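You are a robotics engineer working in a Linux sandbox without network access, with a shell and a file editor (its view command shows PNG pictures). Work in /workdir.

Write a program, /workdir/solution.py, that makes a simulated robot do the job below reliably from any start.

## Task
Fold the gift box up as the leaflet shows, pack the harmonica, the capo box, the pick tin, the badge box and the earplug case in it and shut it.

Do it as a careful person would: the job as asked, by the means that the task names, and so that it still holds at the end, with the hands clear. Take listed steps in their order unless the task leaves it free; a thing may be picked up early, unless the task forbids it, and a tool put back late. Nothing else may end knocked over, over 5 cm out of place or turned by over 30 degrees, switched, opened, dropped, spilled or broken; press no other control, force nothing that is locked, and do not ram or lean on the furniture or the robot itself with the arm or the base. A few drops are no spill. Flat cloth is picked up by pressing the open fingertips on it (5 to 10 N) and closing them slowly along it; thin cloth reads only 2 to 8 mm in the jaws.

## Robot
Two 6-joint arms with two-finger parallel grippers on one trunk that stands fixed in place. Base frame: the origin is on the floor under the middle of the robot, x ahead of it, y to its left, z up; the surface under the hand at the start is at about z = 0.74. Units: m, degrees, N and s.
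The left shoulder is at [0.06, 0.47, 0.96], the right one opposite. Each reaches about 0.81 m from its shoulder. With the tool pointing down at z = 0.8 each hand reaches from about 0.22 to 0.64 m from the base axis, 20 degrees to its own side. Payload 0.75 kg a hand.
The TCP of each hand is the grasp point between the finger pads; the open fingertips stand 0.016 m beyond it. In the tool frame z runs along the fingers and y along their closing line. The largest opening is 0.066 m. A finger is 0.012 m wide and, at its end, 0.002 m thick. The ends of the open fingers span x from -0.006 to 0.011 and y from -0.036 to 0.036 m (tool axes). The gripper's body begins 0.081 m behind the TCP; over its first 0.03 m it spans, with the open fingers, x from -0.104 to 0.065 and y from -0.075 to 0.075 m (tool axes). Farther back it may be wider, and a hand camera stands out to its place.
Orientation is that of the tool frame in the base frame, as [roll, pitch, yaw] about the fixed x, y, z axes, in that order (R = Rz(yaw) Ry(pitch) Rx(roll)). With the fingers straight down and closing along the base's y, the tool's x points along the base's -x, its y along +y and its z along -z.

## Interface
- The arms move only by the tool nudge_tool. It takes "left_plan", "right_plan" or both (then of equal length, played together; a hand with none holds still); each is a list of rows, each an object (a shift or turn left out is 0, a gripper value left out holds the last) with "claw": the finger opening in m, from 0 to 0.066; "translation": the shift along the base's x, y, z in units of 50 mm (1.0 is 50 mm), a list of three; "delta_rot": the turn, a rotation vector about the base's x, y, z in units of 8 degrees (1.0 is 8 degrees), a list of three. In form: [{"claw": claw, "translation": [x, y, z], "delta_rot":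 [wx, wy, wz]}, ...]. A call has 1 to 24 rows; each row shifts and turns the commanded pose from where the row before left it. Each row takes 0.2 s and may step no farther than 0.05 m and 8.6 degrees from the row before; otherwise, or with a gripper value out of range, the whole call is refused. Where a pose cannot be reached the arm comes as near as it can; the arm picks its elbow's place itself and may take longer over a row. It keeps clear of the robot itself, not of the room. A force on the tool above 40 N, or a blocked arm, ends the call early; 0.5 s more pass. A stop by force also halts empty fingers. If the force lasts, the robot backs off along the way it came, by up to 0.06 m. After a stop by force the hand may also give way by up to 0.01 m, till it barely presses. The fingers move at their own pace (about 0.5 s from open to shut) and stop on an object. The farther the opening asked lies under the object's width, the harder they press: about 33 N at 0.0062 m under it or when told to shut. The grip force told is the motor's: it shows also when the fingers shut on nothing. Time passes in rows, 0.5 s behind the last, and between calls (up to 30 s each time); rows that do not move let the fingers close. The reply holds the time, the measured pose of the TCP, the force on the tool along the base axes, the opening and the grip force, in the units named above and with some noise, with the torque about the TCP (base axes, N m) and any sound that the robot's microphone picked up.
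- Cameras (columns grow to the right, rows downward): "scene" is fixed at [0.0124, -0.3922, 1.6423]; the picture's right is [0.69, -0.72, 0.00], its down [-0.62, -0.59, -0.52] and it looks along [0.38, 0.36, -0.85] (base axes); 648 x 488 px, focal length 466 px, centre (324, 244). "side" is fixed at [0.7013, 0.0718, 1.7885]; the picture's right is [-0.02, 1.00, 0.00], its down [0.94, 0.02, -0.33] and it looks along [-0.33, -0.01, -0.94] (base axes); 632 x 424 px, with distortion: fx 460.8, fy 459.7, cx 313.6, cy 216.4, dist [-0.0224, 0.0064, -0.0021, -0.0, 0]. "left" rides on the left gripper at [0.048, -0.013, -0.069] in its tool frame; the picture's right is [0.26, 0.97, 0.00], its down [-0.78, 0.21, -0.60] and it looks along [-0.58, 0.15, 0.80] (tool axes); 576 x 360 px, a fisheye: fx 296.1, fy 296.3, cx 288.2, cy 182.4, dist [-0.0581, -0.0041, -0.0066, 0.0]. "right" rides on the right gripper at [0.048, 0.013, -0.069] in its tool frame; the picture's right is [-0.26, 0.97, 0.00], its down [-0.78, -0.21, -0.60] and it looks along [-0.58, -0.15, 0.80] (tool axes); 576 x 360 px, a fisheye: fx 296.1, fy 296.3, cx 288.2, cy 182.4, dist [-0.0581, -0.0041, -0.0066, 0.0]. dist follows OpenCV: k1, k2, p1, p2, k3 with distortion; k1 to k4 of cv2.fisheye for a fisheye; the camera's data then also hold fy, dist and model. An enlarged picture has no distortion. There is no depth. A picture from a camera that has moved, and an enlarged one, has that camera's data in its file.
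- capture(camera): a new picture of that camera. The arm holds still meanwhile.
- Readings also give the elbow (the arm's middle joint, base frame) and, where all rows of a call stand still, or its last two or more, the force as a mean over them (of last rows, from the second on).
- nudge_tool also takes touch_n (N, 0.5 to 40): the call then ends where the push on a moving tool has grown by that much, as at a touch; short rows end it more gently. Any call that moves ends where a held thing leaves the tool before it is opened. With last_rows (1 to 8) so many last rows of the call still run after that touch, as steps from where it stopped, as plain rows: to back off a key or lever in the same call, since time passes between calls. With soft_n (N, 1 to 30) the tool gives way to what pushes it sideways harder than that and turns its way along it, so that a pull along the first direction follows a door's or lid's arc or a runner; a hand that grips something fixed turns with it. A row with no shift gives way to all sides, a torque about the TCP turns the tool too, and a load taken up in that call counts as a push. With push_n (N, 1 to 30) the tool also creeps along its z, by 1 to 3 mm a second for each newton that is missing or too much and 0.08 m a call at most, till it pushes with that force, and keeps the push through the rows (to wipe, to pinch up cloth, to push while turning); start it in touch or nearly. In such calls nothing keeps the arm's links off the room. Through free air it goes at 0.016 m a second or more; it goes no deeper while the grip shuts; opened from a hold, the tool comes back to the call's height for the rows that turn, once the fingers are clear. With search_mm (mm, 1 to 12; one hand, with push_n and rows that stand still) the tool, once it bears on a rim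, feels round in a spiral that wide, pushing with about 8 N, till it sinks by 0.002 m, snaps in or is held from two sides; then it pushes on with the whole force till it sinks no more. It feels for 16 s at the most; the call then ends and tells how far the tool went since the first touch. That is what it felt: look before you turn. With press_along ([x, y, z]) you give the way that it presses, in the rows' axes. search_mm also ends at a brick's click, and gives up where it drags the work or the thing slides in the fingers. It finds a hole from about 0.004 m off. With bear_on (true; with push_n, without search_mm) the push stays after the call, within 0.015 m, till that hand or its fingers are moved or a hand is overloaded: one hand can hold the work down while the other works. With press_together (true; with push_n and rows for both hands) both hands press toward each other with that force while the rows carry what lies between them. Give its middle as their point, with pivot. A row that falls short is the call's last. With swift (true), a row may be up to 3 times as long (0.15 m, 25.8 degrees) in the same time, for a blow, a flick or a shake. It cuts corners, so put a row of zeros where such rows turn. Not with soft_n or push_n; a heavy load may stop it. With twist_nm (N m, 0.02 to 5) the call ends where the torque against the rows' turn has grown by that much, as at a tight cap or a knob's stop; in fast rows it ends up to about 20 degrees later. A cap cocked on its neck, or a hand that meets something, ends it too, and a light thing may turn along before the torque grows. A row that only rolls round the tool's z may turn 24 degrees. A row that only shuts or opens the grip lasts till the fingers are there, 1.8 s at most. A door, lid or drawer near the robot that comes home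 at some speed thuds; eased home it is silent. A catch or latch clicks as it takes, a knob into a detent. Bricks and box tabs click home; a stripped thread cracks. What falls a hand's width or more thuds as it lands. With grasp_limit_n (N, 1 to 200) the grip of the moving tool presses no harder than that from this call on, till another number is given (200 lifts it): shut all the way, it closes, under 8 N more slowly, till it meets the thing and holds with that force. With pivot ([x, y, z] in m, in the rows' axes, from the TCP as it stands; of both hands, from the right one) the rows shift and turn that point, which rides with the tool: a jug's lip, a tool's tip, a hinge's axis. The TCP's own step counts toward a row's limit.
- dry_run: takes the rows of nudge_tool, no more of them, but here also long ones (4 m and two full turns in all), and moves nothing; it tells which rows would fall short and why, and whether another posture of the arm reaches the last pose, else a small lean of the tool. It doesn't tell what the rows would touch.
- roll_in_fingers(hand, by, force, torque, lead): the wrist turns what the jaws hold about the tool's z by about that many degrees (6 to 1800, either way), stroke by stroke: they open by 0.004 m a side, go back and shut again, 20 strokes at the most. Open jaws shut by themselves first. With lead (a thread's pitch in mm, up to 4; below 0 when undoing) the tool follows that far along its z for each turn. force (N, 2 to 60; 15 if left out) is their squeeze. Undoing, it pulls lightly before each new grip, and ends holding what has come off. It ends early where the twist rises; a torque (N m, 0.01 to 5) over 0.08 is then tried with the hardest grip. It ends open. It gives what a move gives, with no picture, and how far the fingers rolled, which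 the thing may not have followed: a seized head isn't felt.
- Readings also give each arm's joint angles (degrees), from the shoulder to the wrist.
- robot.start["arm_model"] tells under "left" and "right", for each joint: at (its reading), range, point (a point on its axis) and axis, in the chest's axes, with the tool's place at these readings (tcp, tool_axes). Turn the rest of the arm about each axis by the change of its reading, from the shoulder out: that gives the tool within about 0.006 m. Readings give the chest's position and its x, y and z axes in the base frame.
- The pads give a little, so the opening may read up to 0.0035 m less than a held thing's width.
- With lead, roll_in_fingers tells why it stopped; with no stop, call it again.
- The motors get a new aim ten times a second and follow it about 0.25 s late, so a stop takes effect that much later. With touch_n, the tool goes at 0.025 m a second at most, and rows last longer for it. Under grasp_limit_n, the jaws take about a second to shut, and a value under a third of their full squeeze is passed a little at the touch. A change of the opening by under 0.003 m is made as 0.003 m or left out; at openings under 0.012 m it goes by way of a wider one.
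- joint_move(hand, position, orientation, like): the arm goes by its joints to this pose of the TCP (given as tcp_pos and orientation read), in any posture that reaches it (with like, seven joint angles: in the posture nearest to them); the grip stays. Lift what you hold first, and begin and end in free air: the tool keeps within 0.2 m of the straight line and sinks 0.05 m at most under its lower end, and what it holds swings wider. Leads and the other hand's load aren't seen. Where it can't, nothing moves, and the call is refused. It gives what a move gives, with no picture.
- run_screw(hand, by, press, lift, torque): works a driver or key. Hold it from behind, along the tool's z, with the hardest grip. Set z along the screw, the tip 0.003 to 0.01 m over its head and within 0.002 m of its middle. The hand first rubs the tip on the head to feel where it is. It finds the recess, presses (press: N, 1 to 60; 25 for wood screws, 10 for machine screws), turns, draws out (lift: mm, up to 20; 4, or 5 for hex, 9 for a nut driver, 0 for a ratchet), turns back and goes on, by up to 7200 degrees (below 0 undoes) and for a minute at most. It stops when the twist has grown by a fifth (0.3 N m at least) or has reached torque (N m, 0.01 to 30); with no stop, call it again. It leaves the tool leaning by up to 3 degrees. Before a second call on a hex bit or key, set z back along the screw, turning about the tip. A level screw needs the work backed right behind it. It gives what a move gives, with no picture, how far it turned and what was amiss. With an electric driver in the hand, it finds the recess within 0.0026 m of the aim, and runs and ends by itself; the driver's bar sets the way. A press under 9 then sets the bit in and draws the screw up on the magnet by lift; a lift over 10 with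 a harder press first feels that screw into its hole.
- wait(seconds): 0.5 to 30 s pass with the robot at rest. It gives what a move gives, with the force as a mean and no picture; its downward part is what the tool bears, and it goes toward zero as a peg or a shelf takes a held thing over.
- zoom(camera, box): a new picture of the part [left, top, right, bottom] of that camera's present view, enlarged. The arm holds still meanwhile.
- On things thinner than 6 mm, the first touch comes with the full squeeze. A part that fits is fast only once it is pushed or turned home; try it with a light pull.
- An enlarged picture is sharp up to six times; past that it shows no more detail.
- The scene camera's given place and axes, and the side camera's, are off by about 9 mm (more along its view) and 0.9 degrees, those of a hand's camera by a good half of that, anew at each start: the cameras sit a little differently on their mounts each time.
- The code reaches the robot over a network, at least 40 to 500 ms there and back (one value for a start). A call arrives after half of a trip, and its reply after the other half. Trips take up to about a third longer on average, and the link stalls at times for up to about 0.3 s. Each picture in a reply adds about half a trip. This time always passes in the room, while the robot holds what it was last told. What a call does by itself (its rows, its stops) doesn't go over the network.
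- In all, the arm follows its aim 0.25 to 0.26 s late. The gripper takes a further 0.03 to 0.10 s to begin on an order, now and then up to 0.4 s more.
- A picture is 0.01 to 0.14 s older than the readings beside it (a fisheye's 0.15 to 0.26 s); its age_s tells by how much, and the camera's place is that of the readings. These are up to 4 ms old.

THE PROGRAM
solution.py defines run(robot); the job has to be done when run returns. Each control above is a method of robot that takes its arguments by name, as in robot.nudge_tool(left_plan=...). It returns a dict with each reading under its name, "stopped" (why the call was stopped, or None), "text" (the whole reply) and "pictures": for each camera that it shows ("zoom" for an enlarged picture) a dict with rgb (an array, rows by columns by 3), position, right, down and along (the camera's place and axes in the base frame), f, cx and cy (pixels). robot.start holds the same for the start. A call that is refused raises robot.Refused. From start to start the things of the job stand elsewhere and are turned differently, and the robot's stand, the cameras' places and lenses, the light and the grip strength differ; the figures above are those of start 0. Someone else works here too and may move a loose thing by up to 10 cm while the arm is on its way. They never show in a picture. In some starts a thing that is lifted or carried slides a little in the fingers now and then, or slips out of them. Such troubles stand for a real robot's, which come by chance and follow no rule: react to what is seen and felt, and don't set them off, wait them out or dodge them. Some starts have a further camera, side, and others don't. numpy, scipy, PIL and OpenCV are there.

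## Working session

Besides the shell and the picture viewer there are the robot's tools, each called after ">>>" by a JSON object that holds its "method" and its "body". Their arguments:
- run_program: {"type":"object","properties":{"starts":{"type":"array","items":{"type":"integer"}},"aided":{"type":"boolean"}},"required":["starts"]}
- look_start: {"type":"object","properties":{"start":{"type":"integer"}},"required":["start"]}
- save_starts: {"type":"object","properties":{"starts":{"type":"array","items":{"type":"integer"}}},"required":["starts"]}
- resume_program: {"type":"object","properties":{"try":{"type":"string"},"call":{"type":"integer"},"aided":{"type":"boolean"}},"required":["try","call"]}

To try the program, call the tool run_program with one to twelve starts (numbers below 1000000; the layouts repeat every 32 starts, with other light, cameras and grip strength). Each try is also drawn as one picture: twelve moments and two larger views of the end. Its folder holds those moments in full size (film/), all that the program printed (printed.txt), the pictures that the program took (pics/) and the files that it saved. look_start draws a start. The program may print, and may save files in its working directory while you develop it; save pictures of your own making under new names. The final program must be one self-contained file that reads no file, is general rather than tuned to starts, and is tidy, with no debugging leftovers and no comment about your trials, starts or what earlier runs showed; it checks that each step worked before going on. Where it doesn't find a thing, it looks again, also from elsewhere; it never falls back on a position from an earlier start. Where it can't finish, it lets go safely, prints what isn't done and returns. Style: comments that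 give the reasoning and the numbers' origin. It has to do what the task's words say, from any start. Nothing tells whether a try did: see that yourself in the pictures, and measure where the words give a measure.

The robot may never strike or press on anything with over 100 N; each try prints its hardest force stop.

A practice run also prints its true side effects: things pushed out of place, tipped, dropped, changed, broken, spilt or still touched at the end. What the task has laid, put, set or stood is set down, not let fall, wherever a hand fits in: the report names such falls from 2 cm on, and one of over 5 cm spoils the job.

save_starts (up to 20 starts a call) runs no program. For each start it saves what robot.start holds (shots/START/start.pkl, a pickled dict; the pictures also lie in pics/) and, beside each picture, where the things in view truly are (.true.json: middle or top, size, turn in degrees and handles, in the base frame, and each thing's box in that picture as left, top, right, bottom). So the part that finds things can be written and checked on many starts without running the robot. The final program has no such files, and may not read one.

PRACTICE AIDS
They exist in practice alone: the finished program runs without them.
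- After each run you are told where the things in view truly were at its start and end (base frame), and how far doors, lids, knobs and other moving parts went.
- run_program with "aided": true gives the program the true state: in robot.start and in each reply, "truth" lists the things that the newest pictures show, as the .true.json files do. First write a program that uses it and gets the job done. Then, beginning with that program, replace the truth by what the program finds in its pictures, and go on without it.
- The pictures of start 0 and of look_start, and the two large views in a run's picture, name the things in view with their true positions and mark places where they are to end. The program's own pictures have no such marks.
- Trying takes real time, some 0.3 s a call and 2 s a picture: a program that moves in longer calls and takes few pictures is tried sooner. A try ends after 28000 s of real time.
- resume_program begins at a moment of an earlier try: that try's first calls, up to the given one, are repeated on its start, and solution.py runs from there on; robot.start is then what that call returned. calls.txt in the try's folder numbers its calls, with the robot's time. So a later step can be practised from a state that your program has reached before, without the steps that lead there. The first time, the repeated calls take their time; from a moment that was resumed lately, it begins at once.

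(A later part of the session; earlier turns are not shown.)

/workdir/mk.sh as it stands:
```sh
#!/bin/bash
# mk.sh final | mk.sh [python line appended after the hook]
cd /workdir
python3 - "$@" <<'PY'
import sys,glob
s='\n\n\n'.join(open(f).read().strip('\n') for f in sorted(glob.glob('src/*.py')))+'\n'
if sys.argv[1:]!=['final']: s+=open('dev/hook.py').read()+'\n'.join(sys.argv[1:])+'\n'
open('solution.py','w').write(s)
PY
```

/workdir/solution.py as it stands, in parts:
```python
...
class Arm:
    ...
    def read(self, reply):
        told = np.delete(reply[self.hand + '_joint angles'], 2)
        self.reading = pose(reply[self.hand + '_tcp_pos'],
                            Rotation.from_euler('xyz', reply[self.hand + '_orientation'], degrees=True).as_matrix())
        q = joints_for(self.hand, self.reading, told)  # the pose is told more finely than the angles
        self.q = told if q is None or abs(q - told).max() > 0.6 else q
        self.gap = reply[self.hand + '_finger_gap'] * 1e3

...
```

```bash
cd /workdir && cat src/e_bench.py
```

```text
# ---------------------------------------------------------------------------------------------- working on the box

DOWN, AWAY, TO_LID, TO_FRONT = (0, 0, -1), (1, 0, 0), (0, 1, 0), (0, -1, 0)


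class Bench(Rig):
    """What all the steps share: where the box is, moves in its axes, looking at it, holding it and sliding it."""

    def __init__(self, robot):
        super().__init__(robot)
        self.box = self.front = self.rear = None  # the hands on the side of the front wall and of the lid
        self.wood = np.zeros(CELLS.shape[:2])  # votes for bare table, less those for anything else but card or fingers

    def note_table(self, picture):
        colour = picture.colour
        self.wood += from_above(picture, np.where(colour['wood'], 2, (colour['card'] | colour['dark']) - 1))

    def other(self, arm):
        return self.rear if arm is self.front else self.front

    def vector(self, v):
        return self.box.T[:3, :3] @ np.asarray(v, float)

    def point(self, place):
        return apply(self.box.T, np.asarray(place) / 1e3)

    def local(self, point):
        return apply(inverse(self.box.T), point) * 1e3

    def tips(self, place, along, top, finger=None, gap=0):
        """The tool's pose with the tips at a place on the box, the fingers along a direction and the tool's -x (which
        its camera looks toward) near `top`. With `finger`, it is the finger on that side that is at the place."""
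        z, x = unit(self.vector(along)), -self.vector(top)
        x = unit(x - z * (x @ z))
        y = np.cross(z, x)
        offset = 0 if finger is None else np.sign(y @ self.vector(finger)) * gap / 2e3
        return pose(self.point(place) - y * offset, np.array([x, y, z]).T)

    def outward(self, arm, place, lean):
        """A direction for the fingers that leans the wrist back toward its shoulder, which spares the arm's reach."""
        c, s = cos_sin(lean)
        return unit((place - self.local(SHOULDER[arm.hand])) * [1, 1, 0]) * s - UP * c

    def lifted(self, poses, height=0.0):
        """The poses raised to this height at least, and so that the open gripper is 25 mm over the card around it."""
        relief, hand = self.box.relief(), gripper(OPEN)
        lifts = [max((relief[cells(points)] + 0.025 - points[:, 2]).max(), TABLE + height - T[2, 3], 0)
                 for T in poses for points in [apply(T, hand)]]
        return [pose(UP * max(lifts[max(i - 1, 0):i + 2])) @ T for i, T in enumerate(poses)]

    def route(self, arm, goal, height=0.06):
        """A joint path up, across and down to the goal. It goes down at half speed, since a stop comes 0.25 s late."""
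        poses = self.lifted([arm.at(q) for q in (arm.aim, *arm.swing(goal, 0.035))], height)
        rows = int(apart(poses[-1], goal)[0] / 0.02) + 1
        return arm.line(poses + [blend(poses[-1], goal, (i + 1) / rows) for i in range(rows)], step=0.04, angle=10)

    def go(self, arm, goal, claw=None, height=0.06):
        if claw is not None and abs(arm.gap - claw) > 2:
            self.claw(arm, claw)
        self.move(arm, self.route(arm, goal, height), free=True)

    def parked(self, arm):
        side = SIDE[arm.hand]
        return pose([0.27, 0.40 * side, 0.98], pointing(-18 * side, 0))

    def park(self, *arms):
        paths = {arm: self.route(arm, self.parked(arm), 0.12) for arm in arms if apart(arm.goal(), self.parked(arm))[0] > 0.01}
        if paths:
            self.play(paths, free=True)

    def rise(self, arm, by=0.03):
        """Stops pressing and goes straight up."""
        self.line(arm, pose(UP * by) @ arm.goal(), step=0.01, force=np.zeros(3))

    def back_off(self, arm):
        """Frees a hand wherever it is: it eases its push, lets go and draws back along its fingers, then up. Its
        command may be unknown, and is taken anew from where each of these moves ends."""
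        def draw_back(by):
            arm.sure = False
            self.line(arm, arm.goal() @ pose(-UP * by), step=0.01, free=True)

        for action in (lambda: self.push(arm, 0, 2), lambda: arm.gap > 1.2 and self.claw(arm, arm.gap + 22),
                       lambda: draw_back(0.02), lambda: draw_back(0.025), lambda: self.rise(arm, 0.04)):
            try:
                action()
            except Trouble:
                continue

    def attempt(self, what, arm, action, done, tries=3):
        """Repeats the action till the check passes."""
        for _ in range(tries):
            try:
                action()
            except Trouble as trouble:
                print(f'{what}: {trouble}')
                self.back_off(arm)
            if done():
                return
            print(f'{what}: not done yet')
        raise Trouble(f'could not {what}')

    def locate(self, arm, *names, picture=None):
        """Corrects the box's pose and the named creases from where the hand is; tells whether the picture fitted."""
        box, share = fit_box(self.box, picture or self.view(arm), names, arm.now()[:3, 3])
        if share > 0.6:
            self.box = box
        return share > 0.6

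    def look(self, arm, y, *names, top=None):
        """Looks at the box from over its middle line, and from higher up and aside if that picture does not fit."""
        top, back = top or (TO_LID if arm is self.front else TO_FRONT), -1 if arm is self.front else 1
        for place in np.array([(0, y, 130), (-50, y + 40 * back, 190), (20, y + 70 * back, 220)]):
            leans = (self.tips(place, self.outward(arm, place, lean), top) for lean in range(0, 41, 5))
            self.go(arm, next((T for T in leans if arm.stretch(T) < EASY_STRETCH - 0.02), self.parked(arm)), OPEN)
            if self.locate(arm, *names):
                return
        raise Trouble('lost sight of the box')

    def hold(self, arm, place, along, newtons):
        """Presses the box on the table with the shut fingertips."""
        if arm.force.any():
            self.rise(arm, 0.02)
        self.go(arm, self.tips(place + UP * 12, along, AWAY), claw=0)
        self.line(arm, self.tips(place + UP * 2, along, AWAY), step=0.005)
        arm.contact = np.zeros(3)
        self.push(arm, newtons)

    def slide(self, target, arm, *names):
        """Brings the box to a pose, and then leaves it to one arm. Both hands press on it, since their fingertips grip
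        the card better than the table does. The farther apart they stand, the better they turn it, so each takes the
        outermost panel that still lies flat."""
        def drag():
            start, held, angle = self.box.T, {}, self.box.angle
            for hand, y in ((self.rear, 295 if angle['flap'] < 8 else 225),
                            (self.front, -165 if angle['inner'] < 8 else -100 if angle['front'] < 8 else -5)):
                aside = np.clip((0.4 - self.point((0, y, 0))[0]) * 1e3, -40, 40)  # keeps the gripper off the platform
                spot = np.array([aside * (abs(y) > 150), y, 0])
                for lean in range(0, 41, 4):
                    along = self.outward(hand, spot, lean)
                    held[hand] = inverse(start) @ self.tips(spot + UP * 2, along, AWAY)
                    if max(hand.stretch(T @ held[hand]) for T in (start, target)) < EASY_STRETCH - 0.012:
                        break
                self.hold(hand, spot, along, 6)
            # The table's friction, about 0.7 of the push, would bend the arms back by a centimetre.
            ways = {hand: ((target - start) @ T)[:3, 3] for hand, T in held.items()}
            pulls = {hand: 4.5 * way / max(np.linalg.norm(way), 0.012) - 6 * UP for hand, way in ways.items()}
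            shares = np.linspace(0, 1, 4 + int(max(map(np.linalg.norm, ways.values())) / 0.008))[1:]
            self.play({hand: [hand.aim] * 2 for hand in held}, force=pulls)
            self.play({hand: hand.line([blend(start, target, share) @ T for share in shares], 1, 90)
                       for hand, T in held.items()})
            self.play({hand: [hand.aim] * 2 for hand in held}, force=dict.fromkeys(held, -5 * UP))
            self.box.T = target

        def there():
            distance, angle = apart(self.box.T, target)
            return distance < 0.011 and angle < 3.5

        def seen_there():
            for hand in self.arms.values():
                self.rise(hand, 0.02)
            self.park(self.other(arm))
            self.look(arm, -130 if arm is self.front else 180, *names)
            return there()

        if not there():
            self.attempt('slide the box', arm, drag, seen_there, tries=6)

    # ---- finding the blank and calibrating on it

    def find_box(self):
        """Finds the flat blank; a true match scores over 0.55."""
        cameras = list(self.robot.start['pictures'])
        pictures = [Picture(self.robot.start['pictures'][name]) for name in cameras]
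        for arm in (None, *self.arms.values()):
            if arm:
                self.park(*self.arms.values())
                self.move(arm, arm.swing(pose([0.3, 0.12 * SIDE[arm.hand], 1.03], pointing(0, 0))), free=True)
                self.wait(0.5)
                pictures = [self.capture(name) for name in cameras]
            self.box, quality = find_blank(pictures)
            if quality > 0.5:
                hands = [self.arms['right'], self.arms['left']]
                self.front, self.rear = hands if self.box.T[1, 1] > 0 else hands[::-1]
                return
        raise Trouble('the flat box is not to be seen')

    def calibrate_arms(self):
        """The readings are out by millimetres and degrees, more than the folds allow. Each hand photographs the blank
        from poses that vary all its joints; its own fingers in those pictures tell where their tips are."""
        reference, shots, views, from_tips = Box(self.box.T), [], [], {}
        told = {hand: arm.camera for hand, arm in self.arms.items()}
        middle = self.point((0, 65, 0))
        self.park(*self.arms.values())
        for hand, arm in self.arms.items():
            side, pictures, count = SIDE[hand], [], len(shots)
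            # from the blank's middle: x, y toward the arm, height; lean, sideways lean, spin. The last four are spares.
            for dx, dy, z, lean, aside, spin in (
                    (-0.03, 0.22, 0.19, 0, 0, 0), (-0.05, 0.10, 0.12, 10, 0, -70), (0.03, 0.12, 0.08, 15, 0, 80),
                    (-0.02, 0.10, 0.08, 15, 25, 20), (-0.08, 0.04, 0.08, 15, -25, -20), (-0.12, 0.16, 0.06, -8, 0, 10),
                    (0.0, 0.08, 0.12, 25, 0, -120), (-0.06, 0.15, 0.14, 5, 15, -30), (-0.1, 0.1, 0.1, 10, -15, 50),
                    (-0.02, 0.14, 0.16, 10, 0, 110), (-0.08, 0.18, 0.12, 0, 0, 30)):
                if len(pictures) >= 7 and len(shots) - count >= 6:
                    break
                place = np.array([np.clip(middle[0] + dx, 0.27, 0.46), middle[1] + dy * side, TABLE + z])
                facing = turn(UP * heading(place - SHOULDER[hand])) @ turn([aside * side, 0, 0])
                poses = (pose(place, facing @ pointing(0, lean + more, spin * side)) for more in range(0, 45, 5))
                goal = next((T for T in poses if arm.stretch(T) < 0.58 and arm.joints(T) is not None), None)
                if goal is None:
                    continue
                self.move(arm, arm.swing(goal), free=True)
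                pictures.append(self.view(arm))
                views.append((arm, arm.q, pictures[-1]))
                pictures[-1].T = reference.T @ inverse(self.box.T) @ pictures[-1].T
                if shot := camera_from_blank(pictures[-1], reference):
                    shots.append((hand, arm.q, *shot))
                    self.box.T, found = calibrate(shots, reference, told)
                    for other in self.arms.values():
                        other.zero, other.camera = found[other.hand]
            self.park(arm)
            # The fingertips' middle lies 4 mm along the tool's x from the TCP.
            from_tips[hand], share = camera_from_fingers(pictures, arm.gap / 1e3, pose([-0.004, 0, -TIPS]) @ told[hand])
            if len(shots) - count < 4 or share < 0.5:
                raise Trouble(f'could not calibrate the {hand} arm')
        for hand, arm in self.arms.items():
            arm.tool = arm.camera @ inverse(from_tips[hand])
        for arm, q, picture in views:
            picture.T = forward(arm.hand, q + arm.zero) @ arm.camera
            self.note_table(picture)
```

```bash
cd /workdir && cat src/f_folds.py
```

```text
# ----------------------------------------------------------------------------------------------------------- folding

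# The way the front wall rolls over: the angles of its three creases, and how far down the inner wall the finger is.
ROLL = [(50, 8, 55, 28), (64, 12, 61, 29), (74, 15, 66, 31), (80, 20, 72, 33), (83, 26, 82, 34), (84, 33, 93, 36),
        (85, 42, 106, 39), (86, 52, 118, 42), (88, 60, 119, 42)]
YIELDS, KEEPS = 14, 0.66  # a crease that is held bent keeps this share of its bend beyond 14 degrees


class Folder(Bench):
    """The single folds."""

    def on_panel(self, name, flat, angles):
        """Where a point of the flat blank (mm) lies at these crease angles, and the panel's axes there."""
        frame = Box(angle=angles).frames()[name]
        return apply(frame, np.divide(flat, 1e3)) * 1e3, frame[:3, :3]

    def bent(self, arm, y, name, least, also=()):
        self.look(arm, y, name, *also)
        return self.box.angle[name] >= least

    def crease(self, arm, name, pin, out, width, top, beside=(), tilt=0, slightly=False):
        """Raises a panel that lies flat, `out` from the pin. One fingertip pins the card just inside the crease. The
        other slides in over the table to the panel's edge and lifts it as the hand leans. After each stroke the panel
        stays higher (about 11, 28 and 58 degrees), till the finger gets under it and the jaws nearly close on it."""
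        pin, out = pin + UP * 2.5, np.array(out)
        spread, stance, least = min(width + 13, OPEN), np.zeros(2), 32 if slightly else 45
        # How high the outer tip is set over the table (mm): it has to catch the 3 mm edge, but if it bears on the table
        # the pin slips. The joints' play decides between the two, so the tries vary it.
        hovers = cycle((0.5, 0, 1, -0.4))

        def at(lean, gap, height=0):
            (c, s), (upright, aside) = cos_sin(lean), cos_sin(tilt)
            along = (out * s - UP * c) * upright + (0, aside, 0)
            x = np.cross(out * c + UP * s, along)
            return self.tips(pin + UP * (height + 5 * abs(aside)), along, x * np.sign(x @ top), -out, gap)

        def lean_to(gap, *leans, **more):
            """Turns about the pinning fingertip; each lean comes with its degrees a row. The jaws follow if they open."""
            stages = [stance.copy()]
            for lean, step in leans:
                count = int(max(abs(stages[-1] - (lean, gap)) / (step, 10))) + 1
                stages += list(np.linspace(stages[-1], (lean, gap), count + 1)[1:])
            claw = [opening for _, opening in stages[:-2]] + [gap] if gap == spread > stance[1] else None
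            stance[:] = lean, gap
            arm.contact = apply(inverse(at(*stance)), self.point(pin))
            self.line(arm, *(at(*stage) for stage in stages[1:]), step=1, angle=90, claw=claw, **more)

        def heights():
            """Of the pin and of the outer tip as read, in mm."""
            T = arm.now()
            return T[2, 3] * 1e3 + np.array([-1, 1]) * T[2, 1] * np.sign(T[:3, 1] @ self.vector(out)) * spread / 2

        def land():
            self.go(arm, at(1, spread, 28), spread)
            self.locate(arm, *beside)
            self.line(arm, at(1, spread, 7), step=0.006, free=True)
            arm.contact = apply(inverse(arm.goal()), self.point(pin))
            self.line(arm, at(1, spread), step=0.004)
            self.push(arm, 15)
            stance[:] = 1, spread
            if self.box.angle[name] < 8:
                # The hand's lean is known only to a degree, so each tip feels for its own level.
                card = heights()[0]
                lean_to(spread, (-6.5, 2))
                drop = card - heights()[1] - next(hovers)
                for _ in range(3):
                    wrong = np.degrees((drop + np.diff(heights())[0]) / spread)
                    if abs(wrong) > 0.2:
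                        lean_to(spread, (stance[0] - wrong, 1))
                print(name, f'drop {drop:.1f} got {-np.diff(heights())[0]:.1f}', end='; ')  # DEV

        def strokes():
            for _ in range(5):
                flat = self.box.angle[name] < 8
                self.claw(arm, width - 13 if flat or slightly else 0, limit=8)  # more than 8 N would buckle the panel
                lean_to(arm.gap, (stance[0], 1))
                if arm.gap > 6:
                    lean_to(arm.gap, *([(18, 1.5), (29, 2)] if flat else [(18, 3), (42 if slightly else 45, 3)]))
                if arm.gap < (width - 10 if flat else 1.2):
                    return  # the finger has slipped over the edge
                self.box.angle[name] = 11 if flat else 58 if arm.gap < 25 else self.box.angle[name] + 7
                if arm.gap < 30:
                    lean_to(arm.gap, (10, 5), force=-3 * UP)
                else:
                    self.push(arm, 3, rows=2)
                lean_to(spread, (1, 5))
                if self.box.angle[name] >= least:
                    return
                self.push(arm, 15, rows=2)

        def action():
            land()
            strokes()
            self.line(arm, pose(UP * 0.008) @ arm.goal(), step=0.003, force=np.zeros(3))
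            self.rise(arm, 0.07)

        y = np.clip(pin[1] - 70 if arm is self.front else pin[1] + 20, -150, 240)
        self.attempt(f'raise the {name}', arm, action, lambda: self.bent(arm, y, name, least, beside), tries=9)

    def overbend(self, arm, name, hinge, out, width, along, top, rest, lead=22, also=()):
        """Lays a raised panel over inward with one open fingertip and keeps it there, so that it springs back to the
        angle `rest`. Card gives way slowly, so the hand runs ahead of it by `lead` degrees at most, some 12 N."""
        out, radius, most = np.array(out), width - 8, YIELDS + rest / KEEPS

        def at(angle, off=0):
            c, s = cos_sin(angle)
            place = hinge + out * (radius * c + 1.5 * s + off) + UP * (1.5 + radius * s - 1.5 * c)
            return self.tips(place, along, top, out, OPEN)

        def reached():
            tip = self.local(arm.now()[:3, 3]) + out * OPEN / 2 - hinge
            return heading((tip @ out, tip[2] - 1.5)) + np.degrees(1.5 / radius)

        def action():
            nonlocal most
            aim = min(most - 8, 140)  # beyond 140 degrees a side's ears rub on the card
            self.go(arm, at(min(self.box.angle[name], 90) - 5, 20), OPEN)
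            self.settle(arm)
            self.line(arm, *map(at, np.linspace(90, aim, 6)), step=0.008)
            for _ in range(9):
                if reached() > most - 2:
                    break
                aim = min(aim + most - reached(), max(aim, reached() + lead), 178)
                self.line(arm, at(aim), step=0.003)
                self.wait(4)
            self.wait(18)
            most = reached()
            self.line(arm, *map(at, np.linspace(aim, rest, 5)[1:]), at(rest, 16), step=0.012)
            self.rise(arm)
            self.box.angle[name] = rest

        def stands():
            nonlocal most, lead
            done = self.bent(arm, -130 if arm is self.front else 240, name, rest - 6, also)
            most, lead = min(most + (rest - self.box.angle[name]) / KEEPS, 168), lead + 2
            return done

        self.attempt(f'stand the {name} up', arm, action, stands)

    def front_ear(self, side):
        """Grips an ear low down and swings it round its crease, far enough for it to stay across the front."""
        arm, name = self.front, WHICH[side] + 'front ear'

        def at(angle):
            place, axes = self.on_panel(name, (117 * side, -121, 1.5), {WHICH[side] + 'side': 88, name: angle})
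            along = self.outward(arm, place, 12)
            return self.tips(place, along - axes[:, 2] * (along @ axes[:, 2]), side * axes[:, 1])

        def action():
            start = np.clip(self.box.angle[name], -15, 70)
            self.go(arm, at(start), OPEN)
            self.claw(arm, 0)
            if arm.gap < 1:
                raise Trouble('the ear is not between the fingers')
            self.line(arm, *map(at, np.arange(145, start, -7)[::-1]), angle=8)
            self.wait(8)
            self.line(arm, *map(at, np.linspace(145, 105, 4)), step=0.02)
            self.line(arm, *map(at, (95, 85, 78)), step=0.02, claw=12)
            self.claw(arm, 30)
            self.rise(arm, 0.06)
            self.box.angle[name] = 84

        self.attempt(f'fold the {name} in', arm, action, lambda: self.bent(arm, -130, name, 68, also=['inner']))

    def lift_front(self):
        """Bends the front wall up by the inner wall's edge. A crease is stiffest the first time, so a mere push on the
        inner wall would only curl that further."""
        arm, inner = self.front, self.box.angle['inner']

        def at(front, back=0):
            c, s = cos_sin(np.clip(90 - front - inner, 12, 45))
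            place = self.on_panel('inner', (0, -175, 1.5), {'front': front, 'inner': inner})[0]
            return self.tips(place + back * np.array([0, -s, c]), (0, s, -c), AWAY)

        start = self.box.angle['front']
        self.go(arm, at(start, 24), 30)
        self.line(arm, at(start), step=0.008, free=True)
        self.claw(arm, 0, limit=25)
        if arm.gap < 1:
            raise Trouble('the inner wall is not between the fingers')
        self.line(arm, *map(at, np.linspace(start, 62, 20)[1:]))
        self.wait(8)
        self.line(arm, *map(at, np.linspace(62, 32, 6)[1:]))
        self.claw(arm, 30)
        self.line(arm, at(32, 35))
        self.box.angle.update(front=34, inner=inner - 4)

    def roll(self):
        """Rolls the front wall over the ears. One finger curls the inner wall over while the other backs the front
        wall, till the two walls are pinched together."""
        arm = self.front

        def face(front, top, inner, down):
            angles = {'front': front, 'top': top, 'inner': inner}
            if front + top + inner >= 70:
                return self.on_panel('inner', (0, -136.4 - down, 0), angles)[0]
            c, s = cos_sin(70)  # a wall that still lies low rests with its edge on the leaning finger
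            return self.on_panel('inner', (0, -188.4, 0), angles)[0] - (52 - down) * np.array([0, -c, s])

        def at(place, lean, gap):
            c, s = cos_sin(lean)
            return self.tips(place, (0, s, -c), AWAY, (0, c, s), gap)

        def follow(stages):
            goals, openings = [], []
            for stage in stages:
                place = face(*stage)
                lean = np.clip(heading((place[1] + 81, place[2] - 30)), 0, 45)
                backing = -81 - 2 * max(80 - stage[0], 0) - 3 * (lean > 10) if lean > 0 else -79
                openings.append(min((place[1] - backing) / cos_sin(lean)[0], OPEN))
                goals.append(at(place, lean, openings[-1]))
            try:
                self.line(arm, *goals, step=1, angle=90, claw=openings[:1] + openings[:-1])  # the fingers lead the arm
            except Trouble as trouble:
                if 'held thing left' not in str(trouble):  # the card only slid along a finger
                    raise

        names = 'front', 'top', 'inner'
        now = (*(self.box.angle[name] for name in names), 28)
        stages = [now] + [stage for stage in ROLL if sum(stage[:3]) > sum(now[:3])]
        c, s = cos_sin(sum(now[:3]))
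        self.go(arm, at(face(*now) + 26 * np.array([0, -s, max(-c, 0)]), 45, OPEN), OPEN)
        self.line(arm, at(face(*now) + 5 * np.array([0, -s, max(-c, 0)]), 45, OPEN), step=0.008, free=True)
        for stage, following in zip(stages, stages[1:]):
            for name, angle in zip(names, following):  # where it springs back to unless the tabs catch
                self.box.angle[name] = max(self.box.angle[name], KEEPS * (angle - YIELDS))
            follow(np.linspace(stage, following, 9 if stage is now else 5)[1:])
        self.line(arm, self.tips((0, -73, 16), DOWN, AWAY), claw=6)
        for _ in range(3):
            if arm.gap < 14:
                break
            # The tabs are caught on the floor. A pinch low down has more leverage, and a slight lift frees them.
            self.claw(arm, arm.gap + 5)
            self.line(arm, self.tips((0, -73, 6), DOWN, AWAY), step=0.004)
            self.claw(arm, 0)
            self.line(arm, self.tips((0, -73, 20), DOWN, AWAY), step=0.003)
        if not 6 < arm.gap < 14:
            raise Trouble('the two walls are not pinched together')
        self.line(arm, self.tips((0, -73, 7), DOWN, AWAY), step=0.003)

    def press_home(self):
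        """The rear hand presses on the roll while the front hand squeezes and eases it, which walks the two tabs down
        into their slots; each clicks. A firmer push then seats the roll, so that the flap will have room behind it."""
        front, rear = self.front, self.rear

        def at(offset):
            return self.tips(spot + offset, (0.6, -0.42, -1), TO_FRONT)

        clicks = self.clicks
        self.line(front, self.tips((3, -73, 12), (-0.25, 0, -1), AWAY), angle=4)  # makes room for the other gripper
        self.rise(rear, 0.08)
        spot = np.array([-65, self.local(front.now()[:3, 3])[1] + 3, 59])
        self.move(rear, rear.swing(at((-10, 20, 30))), free=True)
        try:
            self.line(rear, at((0, 0, 8)), step=0.01, free=True)
            self.settle(rear)
            self.line(rear, at((0, 0, 0)), step=0.004)
            rear.contact = np.zeros(3)
            self.push(rear, 28, rows=8)
            for squeeze in range(10):
                self.claw(front, 0)
                self.claw(front, 13)
                if self.clicks >= clicks + 2:
                    self.box.angle.update(front=90, top=90, inner=90)
                    break
                if squeeze == 3:
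                    self.push(rear, 33)
            for newtons in (32, 35):
                self.push(rear, newtons)
                self.wait(4)
        finally:
            self.rise(rear, 0.01)
            self.line(rear, at((-30, 60, 60)))

    def back_ear(self, side):
        """Pushes a back ear round with the shut fingertips."""
        arm, name = self.rear, WHICH[side] + 'back ear'
        hinge = np.array([96.5 * side, 73.3, 38])
        along, top = self.outward(arm, hinge, 27 if side == FAR else 5), (-0.3, 1, 0) if side == FAR else TO_FRONT
        axes = self.box.T[:3, :3].T @ self.tips(hinge, along, top)[:3, :3]
        ends = np.array([finger_point(finger, True, back, 0, edge)  # what of the fingers is below the ear's top
                         for finger, back, edge in product((1, -1), (0, 16), (1, -1))]) @ axes.T

        def at(angle, off=0):
            c, s = cos_sin(angle)
            normal = np.array([side * c, s, 0])
            foremost = ends[(ends @ normal).argmin()] * (1, 1, 0)
            return self.tips(hinge + 36 * np.array([-side * s, c, 0]) + normal * (1.5 + off) - foremost, along, top)

        def action():
            start = self.box.angle[name]
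            self.go(arm, at(start, 12), 0)
            self.line(arm, *map(at, np.arange(148, start, -12)[::-1]), step=0.012)
            self.wait(20)
            self.line(arm, *map(at, np.linspace(148, 90, 5)), at(90, 10), step=0.015)
            self.rise(arm, 0.05)
            self.box.angle[name] = 90

        self.attempt(f'fold the {name} in', arm, action, lambda: self.bent(arm, 130, name, 75))

    def lift_lid(self):
        """Bends the back wall up by the near wing, so that a hand can get under the lid."""
        arm = self.rear

        def at(angle, up=0):
            (place, axes), (c, s) = self.on_panel('lid', (-91.8, 192, 24 + up), {'back': angle}), cos_sin(38)
            return self.tips(place, axes @ (0, -s, -c), axes @ TO_FRONT)

        start = self.box.angle['back']
        self.go(arm, at(start), 30)
        self.claw(arm, 0, limit=20)
        if arm.gap < 1:
            raise Trouble('the wing is not between the fingers')
        self.line(arm, *map(at, np.linspace(start, 54, 12)[1:]))
        self.wait(8)
        self.line(arm, *map(at, np.linspace(54, 30, 6)[1:]))
        self.claw(arm, 30)
        self.line(arm, at(30, 45))
        self.box.angle['back'] = 24

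    def on_lid(self, back, lid, up, off=0):
        """The shut fingertips on the lid's outer face, `up` mm from its crease."""
        lean = np.interp(back + lid, [25, 55, 90, 180], [50, 62, 62, 38])
        (c, s), corner = cos_sin(lean), 5 * abs(cos_sin(back + lid + lean - 90)[0])
        place = self.on_panel('lid', (0, 129.6 + up, -corner - off), {'back': back, 'lid': lid})[0]
        return self.tips(place, (0, -s, -c), (0, -c, s))

    def get_behind_lid(self):
        first = self.on_lid(self.box.angle['back'], self.box.angle['lid'], 125, 28)
        self.go(self.rear, pose(self.vector((0, 0.05, 0))) @ first, 0, height=0.2)
        self.line(self.rear, first, step=0.02, free=True)

    def raise_back(self):
        """Stands the back wall up. The fingers slide down the lid meanwhile, so that its own crease stays open."""
        self.get_behind_lid()
        for stage in ((38, 5, 125, 10), (50, 10, 105), (65, 8, 65), (80, 5, 30), (90, 5, 12, -3)):
            if stage[0] > self.box.angle['back']:
                self.line(self.rear, self.on_lid(*stage), step=0.015)
        self.wait(10)
        self.line(self.rear, *(self.on_lid(*stage) for stage in ((80, 5, 30), (65, 5, 55), (50, 5, 80, 5),
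                                                                 (45, 5, 80, 25), (45, 5, 125, 40))), step=0.02)
        self.line(self.rear, pose(self.vector((0, 0.05, 0))) @ self.rear.goal())
        self.box.angle['back'] = 50

    def close_lid(self):
        """The rear hand swings the lid over. The flap would land on the front wall, so the front hand's fingers stand
        there as a shoehorn. From then on the rear hand goes only straight down, since it would drag the light box."""
        front, rear, bias = self.front, self.rear, 0

        def horn(y, z):
            c, s = cos_sin(25)
            return self.tips((0, y - 2, z), (0, s, -c), AWAY)

        def lower(angle):
            nonlocal bias  # the lid's push and the joints' friction keep the hand a few millimetres high
            (c, s), (run, rise) = cos_sin(50), cos_sin(angle)
            goal = self.tips((0, -32, 57.6 + (108.5 * run + 1.5) / rise), (0, -s, -c), (0, -c, s))
            for _ in range(2):
                self.line(rear, pose(UP * bias) @ goal, step=0.006)
                high = rear.now()[2, 3] - goal[2, 3]
                if high < 0.002 or bias - high < -0.015:
                    break
                bias -= high

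        self.hold(front, (0, -73, 54), (0, 1, -1), 12)
        self.get_behind_lid()
        back, lid = self.box.angle['back'] - 5, self.box.angle['lid'] + 5
        self.box.angle.update(back=85, lid=55)  # about where the lid comes to rest if it is let go early
        self.line(rear, *(self.on_lid(angle, lid, 85) for angle in np.r_[back:90:8, 90]))
        self.line(rear, *(self.on_lid(90, angle, 85) for angle in np.r_[min(lid + 5, 50):53:6, 57]))
        self.line(rear, self.on_lid(90, 55, 128), step=0.01)
        lower(58)
        self.rise(front, 0.002)
        self.line(front, self.tips((0, -120, 70), (0, 1, -1), AWAY))
        lower(66)
        self.move(front, front.swing(horn(-115, 82)), free=True)
        for y, z in ((-85, 72), (-70, 63), (-61, 61)):
            self.line(front, horn(y, z), step=0.005)
        for angle, y in ((71, -62), (76, -64), (79, -66)):
            lower(angle)
            self.line(front, horn(y, 61))
        self.line(front, horn(-130, 85), step=0.012)
        lower(85)
        self.wait(10)
        self.box.angle.update(back=87, lid=88, flap=90)
        self.rise(rear, 0.06)
        self.park(rear)

    def press_seam(self, newtons):
        """One fingertip on the lid and one on the front wall press the lid flush and no farther."""
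        arm = self.front
        self.go(arm, self.tips((0, -61, 72), DOWN, AWAY), 24)
        self.line(arm, self.tips((0, -61, 56), DOWN, AWAY), step=0.003)
        arm.contact = np.zeros(3)
        self.push(arm, newtons)
        self.wait(25)
        self.rise(arm)
```

```bash
cd /workdir && cat src/g_carry.py src/h_job.py
```

```text
# -------------------------------------------------------------------------------------------------- moving the things

GRIP_HEIGHT = 0.007  # the fingers touch with their ends, so this holds a thing about at its middle
GRIP = 12  # N: ample for 100 g, and light enough for a carton
PLATFORM = (0.17, 0.835)  # x and z of the upper front edge of the platform that the arms stand on
FOUND = 0.52  # a true match scores over 0.55 and a false one under 0.47


class Carrier(Folder):
    """Finding the things, and carrying them."""

    def __init__(self, robot):
        super().__init__(robot)
        self.things, self.fallen = {}, set()
        self.taken = np.zeros(CELLS.shape[:2], bool)  # where the box and the hands need the table

    def nearest_arm(self, xy):
        return self.arms['left' if xy[1] > 0.02 * self.box.T[1, 1] else 'right']

    def view_of(self, arm, xy, distance):
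        """A picture of a spot on the table from this far behind the fingertips."""
        target = np.r_[xy, TABLE + 0.01]
        leans = (pose(target, pointing(heading(target - SHOULDER[arm.hand]), lean)) for lean in range(0, 41, 5))
        poses = (self.lifted([T @ pose((0.2 * distance + 0.02, 0, -distance))])[0] for T in leans)
        self.park(self.other(arm))
        self.go(arm, next((T for T in poses if arm.stretch(T) < EASY_STRETCH), self.parked(arm)), OPEN)
        picture = self.view(arm)
        self.note_table(picture)
        if abs(self.local(target)).max() < 100:
            self.locate(arm, picture=picture)
        return picture

    def spot(self, picture, name, xy, radius, enough=FOUND):
        """Looks for a thing around a spot and notes where it is."""
        thing, quality = find_thing(picture, name, np.linalg.norm(CELLS - xy, axis=2) < radius,
                                    tumbled=name in self.fallen)
        if quality > enough:
            self.things[name] = thing
        return quality > enough

    def survey(self, *names):
        """Looks over the table, part by part, till all these things are found."""
        missing = set(names)
        for x, y in ((0.45, 0.38), (0.36, 0.42), (0.56, 0.36), (0.48, 0.5), (0.4, 0.1)):
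            for side in (-1, 1):
                if missing:
                    xy = np.array([x, y * side])
                    picture = self.view_of(self.nearest_arm(xy), xy, 0.22)
                    missing -= {name for name in missing if self.spot(picture, name, xy, 0.3)}
        if missing:
            raise Trouble(f'cannot find the {" or the ".join(sorted(missing))}')

    def seek(self, name):
        """Finds a thing from close by. It may have been moved or have slipped, so the search widens."""
        for _ in range(4):
            xy = self.things[name].xy
            arm = self.nearest_arm(xy)
            if self.spot(self.view_of(arm, xy, 0.08), name, xy, 0.09):
                if np.linalg.norm(self.things[name].xy - xy) < 0.03:
                    return
            elif not self.spot(self.view_of(arm, xy, 0.2), name, xy, 0.25):
                self.survey(name)
        raise Trouble(f'cannot make out the {name}')

    def strain(self, arm, T, gap, name):
        """What speaks against a pose of the hand: a long reach, a wrist near its limit, a touch on anything known,
        and its body over what is not bare table, since something tall may stand there."""
        q = arm.joints(T)
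        if q is None or arm.stretch(T) > EASY_STRETCH + 0.012:
            return np.inf
        points = apply(T, gripper(gap))
        room = min(self.box.clearance(points), apply(T, BODY)[:, 2].min() - TABLE - 0.03,
                   (points[:, ::2] - PLATFORM).max(1).min() - 0.015,
                   *(thing.clearance(points) for thing in self.things.values() if thing.name != name))
        return (1e3 * max(arm.stretch(T) - EASY_STRETCH + 0.02, 0) + 5e3 * max(0.003 - room, 0)
                + 0.6 * (self.wood[cells(apply(T, BODY))] < 0).sum()
                + 0.03 * abs(q[5]) + 0.5 * max(abs(q[5]) - 140, 0) + 0.5 * max(20 - abs(q[4]), 0))

    def plan(self, arm, thing, places):
        """The least strained way to grip a thing across its width and set it on one of the places (pose, cost). The
        hand may lean along the thing, the same at both ends, and come a little askew, as the jaws square it up."""
        spins = range(0, 360, 15) if thing.round else (0, 180)
        skews = (0,) if thing.round else (0, -12, 12)
        best = (np.inf, None, None, None)
        for lean in range(-30, 41, 10):
            def hand(T, spin):
                return T @ pose(UP * GRIP_HEIGHT, pointing(spin, lean))

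            picks = [(self.strain(arm, T, min(thing.size[1] + 22, OPEN), thing.name) + abs(skew), T)
                     for spin, skew in product(spins, skews) for T in [hand(thing.T, spin + skew)]]
            puts = [(self.strain(arm, T, thing.size[1] + 8, thing.name) + cost, T, place)
                    for (place, cost), spin in product(places, spins) for T in [hand(place, spin)]]
            if puts:
                pick, put = (min(options, key=lambda option: option[0]) for options in (picks, puts))
                best = min(best, (pick[0] + put[0] + 0.2 * abs(lean), pick[1], *put[1:]), key=lambda option: option[0])
        return best

    def carry(self, arm, thing, pick, put, place, into_box):
        """Picks a thing up, carries it low and sets it down."""
        width = thing.size[1]
        self.park(self.other(arm))
        self.go(arm, pose(UP * 0.025) @ pick, min(width + 22, OPEN), height=0.05)
        self.settle(arm)
        self.line(arm, pick, step=0.008, free=True)
        self.settle(arm)
        self.claw(arm, 0, limit=GRIP)
        if not width - 5 < arm.gap < width + 3:
            raise Trouble(f'the {thing.name} is not between the fingers')
        try:
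            self.go(arm, self.lifted([put], 0.045)[0], height=0.045)
            before = self.box.T
            if into_box and self.locate(arm):
                put, place = (self.box.T @ inverse(before) @ T for T in (put, place))
            self.line(arm, pose(UP * 0.012) @ put, step=0.012, free=True)
            self.settle(arm)
            self.line(arm, put, step=0.004)
            if arm.gap < width - 5:
                raise Trouble(f'the {thing.name} has slipped out')
        except Trouble:
            self.wait(1)
            if arm.gap < width - 5:
                self.fallen.add(thing.name)
                self.things[thing.name] = thing.moved(*arm.now()[:2, 3], thing.yaw)
            else:
                self.go(arm, pick, height=0.045)  # back to where it came from, rather than letting it fall
            raise
        self.claw(arm, width + 8)
        self.things[thing.name] = thing.moved(*place[:2, 3], heading(place[:, 0]))
        self.line(arm, self.lifted([put], 0.05)[0], step=0.012)

    def pull(self, arm, thing):
        """Draws a thing that is too far to grip 8 cm nearer, with the shut fingertips pressed on its top."""
        azimuth = heading(thing.xy - SHOULDER[arm.hand][:2])
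        away = np.r_[cos_sin(azimuth), 0]
        touch = pose(apply(thing.T, UP * (thing.size[2] + 3) / 1e3), pointing(azimuth, 42))
        self.go(arm, pose(UP * 0.015) @ touch, 0)
        self.settle(arm)
        self.line(arm, touch, step=0.005)
        arm.contact = np.zeros(3)
        self.push(arm, 5)
        self.line(arm, pose(-0.08 * away) @ touch, step=0.008)
        self.rise(arm)
        self.things[thing.name] = thing.moved(*thing.xy - 0.075 * away[:2], thing.yaw)

    def free_spots(self, thing):
        """The nearest spots of bare table where a thing, lying along x, is out of the way and easy to grip."""
        others = painted([other.outline() for other in self.things.values() if other.name != thing.name], 4)
        bare = (cv2.blur(self.wood, (7, 7)) > 0) | painted([thing.outline()], 14)
        fits = np.ones(CELLS.shape[:2], bool)
        for free, room in ((bare, (30, 30)), (~others, (24, 56)), (~self.taken, (12, 12))):
            kernel = np.ones(((thing.size[:2] + room) / GRID / 1e3).astype('i'), np.uint8)
            fits &= cv2.erode(free.astype(np.uint8), kernel) > 0
        spots = CELLS[::10, ::10][fits[::10, ::10]]
        spots = spots[(spots[:, 0] > 0.3) & (np.linalg.norm(abs(spots) - SHOULDER['left'][:2], axis=1) < 0.54)]
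        distances = np.linalg.norm(spots - thing.xy, axis=1)
        return [(pose(UP * 0.001) @ on_table(*spots[i], 0), 100 * distances[i]) for i in distances.argsort()[:6]]

    def bring(self, name, there, places_in_box=None):
        """Moves a thing till it is seen to be there: into the box if one grip serves both ends, else to a free spot."""
        for _ in range(7):
            self.seek(name)
            thing = self.things[name]
            if there(thing):
                return
            arm = self.nearest_arm(thing.xy)
            direct = self.plan(arm, thing, places_in_box(thing) if places_in_box else [])
            plan = direct if direct[0] < 90 else self.plan(arm, thing, self.free_spots(thing))
            try:
                if plan[0] < 150:
                    self.carry(arm, thing, *plan[1:], into_box=plan is direct)
                else:
                    self.pull(arm, thing)
            except Trouble as trouble:
                print(f'move the {name}: {trouble}')
                self.back_off(arm)
        raise Trouble(f'could not move the {name}')
# ------------------------------------------------------------------------------------------------------------ the job

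# Where each thing lies in the box, with its length along x (mm), and how far the hand leans toward the lid to keep the
# wedge of its fingers off the nearest wall. This leaves a finger's room between them, and room for wings and flap.
PLACES = {'harmonica': (-31, -42, 15), 'capo box': (40, 41, -13), 'pick tin': (52, -13, 0),
          'badge box': (-43, 42, -13), 'earplug case': (-27, -1, 0)}
# The table that the hands sweep around the box while they fold it (mm).
ELBOW_ROOM = symmetric([(55, -345), (55, -200), (200, -150), (200, 265), (110, 345), (45, 380)])


class Job(Carrier):
    """The steps of the job."""

    def station(self, x=0.395, y=-0.06):
        """The box square to the robot. At the default place both arms reach all that they have to fold."""
        side = np.sign(self.box.T[1, 1])
        return pose(UP * (self.box.T[2, 3] - TABLE)) @ Box.lying(x, y * side, 90 - 90 * side).T

    def find_all(self):
        self.find_box()
        self.calibrate_arms()
        self.survey(*THINGS)
        # To raise a near panel, a finger has to stand on the table 0.156 m this side of the box's middle. The blank
        # may hide the table's edge in places, so the nearer readings count. The platform needs 0.415 m in any case.
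        bare = cv2.blur(self.wood, (5, 15))[:, abs(CELLS[0, :, 1]) < 0.35] > 0.5
        edge = np.percentile(CELLS[bare.argmax(0)[bare.any(0)], 0, 0], 25)
        self.outer = self.station(np.clip(edge + 0.172, 0.415, 0.455))

    def make_room(self):
        sweep = [Box(blend(self.box.T, self.outer, share)) for share in np.linspace(0, 1, 12)]
        self.taken = painted([outline for box in sweep for outline in box.outlines()], 15) | painted(
            [apply(T, np.c_[ELBOW_ROOM, np.zeros(len(ELBOW_ROOM))] / 1e3) for T in (self.outer, self.station(0.37))])

        def clear(thing):
            return not (painted([thing.outline()]) & self.taken).any()

        for name in THINGS:
            if not clear(self.things[name]):
                self.bring(name, clear)
        self.park(self.rear)
        self.look(self.front, -130)

    def raise_sides(self):
        front, rear = self.front, self.rear
        self.slide(self.outer, front)
        self.crease(front, 'near side', (-90, -40, 0), (-1, 0, 0), 53, TO_LID, tilt=8)
        self.slide(self.station(0.355), front, 'near side')
        self.crease(front, 'far side', (90, -40, 0), AWAY, 53, TO_LID, ['near side'], tilt=8)
        # The inner wall's edge is lifted a little now, while a finger can still pin the card: the roll starts under it.
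        self.crease(front, 'inner', (0, -131.4, 0), TO_FRONT, 52, AWAY, ['near side', 'far side'], slightly=True)
        self.slide(self.station(), front, 'near side', 'far side')
        self.hold(rear, (0, 100, 0), (0, -0.6, -1), 20)
        for side in (NEAR, FAR):
            ears = [WHICH[side] + 'front ear', WHICH[side] + 'back ear']
            self.box.angle.update(dict.fromkeys(ears, -22))  # they meet the card as the side goes over, and bend back
            self.overbend(front, WHICH[side] + 'side', (96.5 * side, -15, 0), (side, 0, 0), 53, (0, 0.15, -1), TO_FRONT,
                          93, lead=16 + 6 * side, also=ears)  # the arm is softer at the far side

    def fold_front_ears(self):
        self.front_ear(NEAR)
        self.front_ear(FAR)

    def roll_front_wall(self):
        def action():
            if self.box.angle['front'] < 18:
                self.hold(self.rear, (5, -40, 0), (0.15, -0.8, -1), 24)
                self.look(self.front, -170, 'inner')
                self.lift_front()
            self.hold(self.rear, (0, 50, 0), (0, -0.6, -1), 20)
            # Seen from behind, the wall stands out against the table.
            self.look(self.front, -110, 'front', 'inner', *(['top'] if self.box.angle['top'] else []), top=TO_FRONT)
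            if self.box.angle['front'] < 18:
                return
            try:
                self.roll()
                self.press_home()
            finally:
                if self.box.angle['front'] < 90:
                    self.claw(self.front, OPEN)  # or the springing wall would cling to the fingers and lift the box
                    self.rise(self.front, 0.08)

        self.attempt('lock the front wall', self.front, action, lambda: self.box.angle['front'] == 90, tries=5)
        for side in (NEAR, FAR):
            self.box.angle.update({WHICH[side] + 'side': 90, WHICH[side] + 'front ear': 90})

    def fold_back_ears(self):
        front = self.front
        self.line(front, self.tips((3, -71, 12), (0, 0.09, -1), AWAY), angle=4)  # it holds the box by the roll
        self.claw(front, 0)
        front.contact = np.zeros(3)
        self.push(front, 10)
        self.look(self.rear, 130, 'near back ear', 'far back ear')
        self.back_ear(NEAR)
        self.back_ear(FAR)
        self.push(front, 0)
        self.claw(front, 30)
        self.rise(front, 0.07)
        self.park(front)

    def fold_wings_and_flap(self):
        """These need the table under the lid, so they are creased before the back wall goes up."""
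        rear = self.rear
        self.slide(self.outer, rear)
        self.crease(rear, 'near wing', (-85.3, 217, 0), (-1, 0, 0), 45, TO_FRONT)
        self.slide(self.station(), rear, 'near wing')
        self.crease(rear, 'far wing', (85.3, 217, 0), AWAY, 45, TO_FRONT, ['near wing'])
        self.crease(rear, 'flap', (0, 266.2, 0), TO_LID, 45, AWAY, ['near wing', 'far wing'])
        self.slide(self.station(), rear, 'near wing', 'far wing', 'flap')
        self.hold(self.front, (0, 45, 0), (0, 0.2, -1), 20)
        for side in (NEAR, FAR):
            self.overbend(rear, WHICH[side] + 'wing', (91.8 * side, 215, 0), (side, 0, 0), 45, (0, -0.1, -1), TO_FRONT, 92)
        # The flap is left short of square: its spring against the front wall is what keeps the lid shut.
        self.overbend(rear, 'flap', (0, 272.7, 0), TO_LID, 45, (0.1, 0, -1), AWAY, 72)

    def raise_back_wall(self):
        def action():
            self.hold(self.front, (25, -15, 0), (0, 0.25, -1), 20)
            if self.box.angle['back'] < 18:
                self.lift_lid()
            self.raise_back()
            self.rise(self.front, 0.07)

        def raised():
            self.park(self.rear)
            return self.bent(self.front, -100, 'back', 35, also=['lid'])

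        self.slide(self.station(0.38, 0), self.rear)  # where both hands reach into it
        self.attempt('raise the back wall', self.rear, action, raised)

    def pack(self, name):
        x, y, lean = PLACES[name]

        def places(thing):
            flat = pose(self.point((x, y, CARD + 1)), turn(UP * heading(self.vector(AWAY))))
            axis = np.cross(UP, self.vector(TO_LID))
            return [(pose(UP * thing.size[1] / 2e3 * abs(cos_sin(angle)[1])) @ about(flat[:3, 3], axis * angle) @ flat,
                     0.3 * abs(angle - lean)) for angle in (lean - 6, lean, lean + 6)]

        def inside(thing):
            corners = self.local(thing.outline())
            return abs(corners[:, 0]).max() < 89 and -61 < corners[:, 1].min() and corners[:, 1].max() < 70

        self.bring(name, inside, places)

    def shut(self):
        forces = iter((12, 20, 26, 26))  # more force pushes a wing past a thing that is in its way

        def opening():  # from the near side, the lid's edges stand out against the table
            self.park(self.rear)
            place = np.array([-130, 5, 140])
            self.go(self.front, self.tips(place, self.outward(self.front, place, 8), AWAY), OPEN)
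            if not self.locate(self.front, 'back', 'lid'):
                self.look(self.front, -130, 'back', 'lid')
            return 180 - self.box.angle['back'] - self.box.angle['lid']

        def action():
            if self.box.angle['back'] + self.box.angle['lid'] < 166:  # the flap is not in yet
                self.close_lid()
                if opening() > 14:
                    return
            self.press_seam(next(forces))

        self.park(self.rear)
        self.look(self.front, -100, 'back', 'lid')
        self.attempt('shut the lid', self.rear, action, lambda: opening() < 3, tries=4)
        self.park(self.front)

    def steps(self):
        return [('find the box and the things', self.find_all), ('make room', self.make_room),
                ('raise the sides', self.raise_sides), ('fold the front ears in', self.fold_front_ears),
                ('roll the front wall over', self.roll_front_wall), ('fold the back ears in', self.fold_back_ears),
                ('fold the wings and the flap', self.fold_wings_and_flap), ('raise the back wall', self.raise_back_wall),
                *((f'pack the {name}', lambda name=name: self.pack(name)) for name in THINGS), ('shut the box', self.shut)]


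def run(robot):
    job = Job(robot)
    steps = job.steps()
    for i, (what, step) in enumerate(steps):
        try:
            step()
        except Trouble as trouble:
            print(f'Stopped: {trouble}. Not done: {"; ".join(what for what, _ in steps[i:])}.')
            for arm in job.arms.values():
                job.back_off(arm)
            return
    print('The box is folded, packed and shut.')
```

```bash
cd /workdir && ./mk.sh && python3 -c "import ast;ast.parse(open('solution.py').read())"
```

```text
(no output)
```

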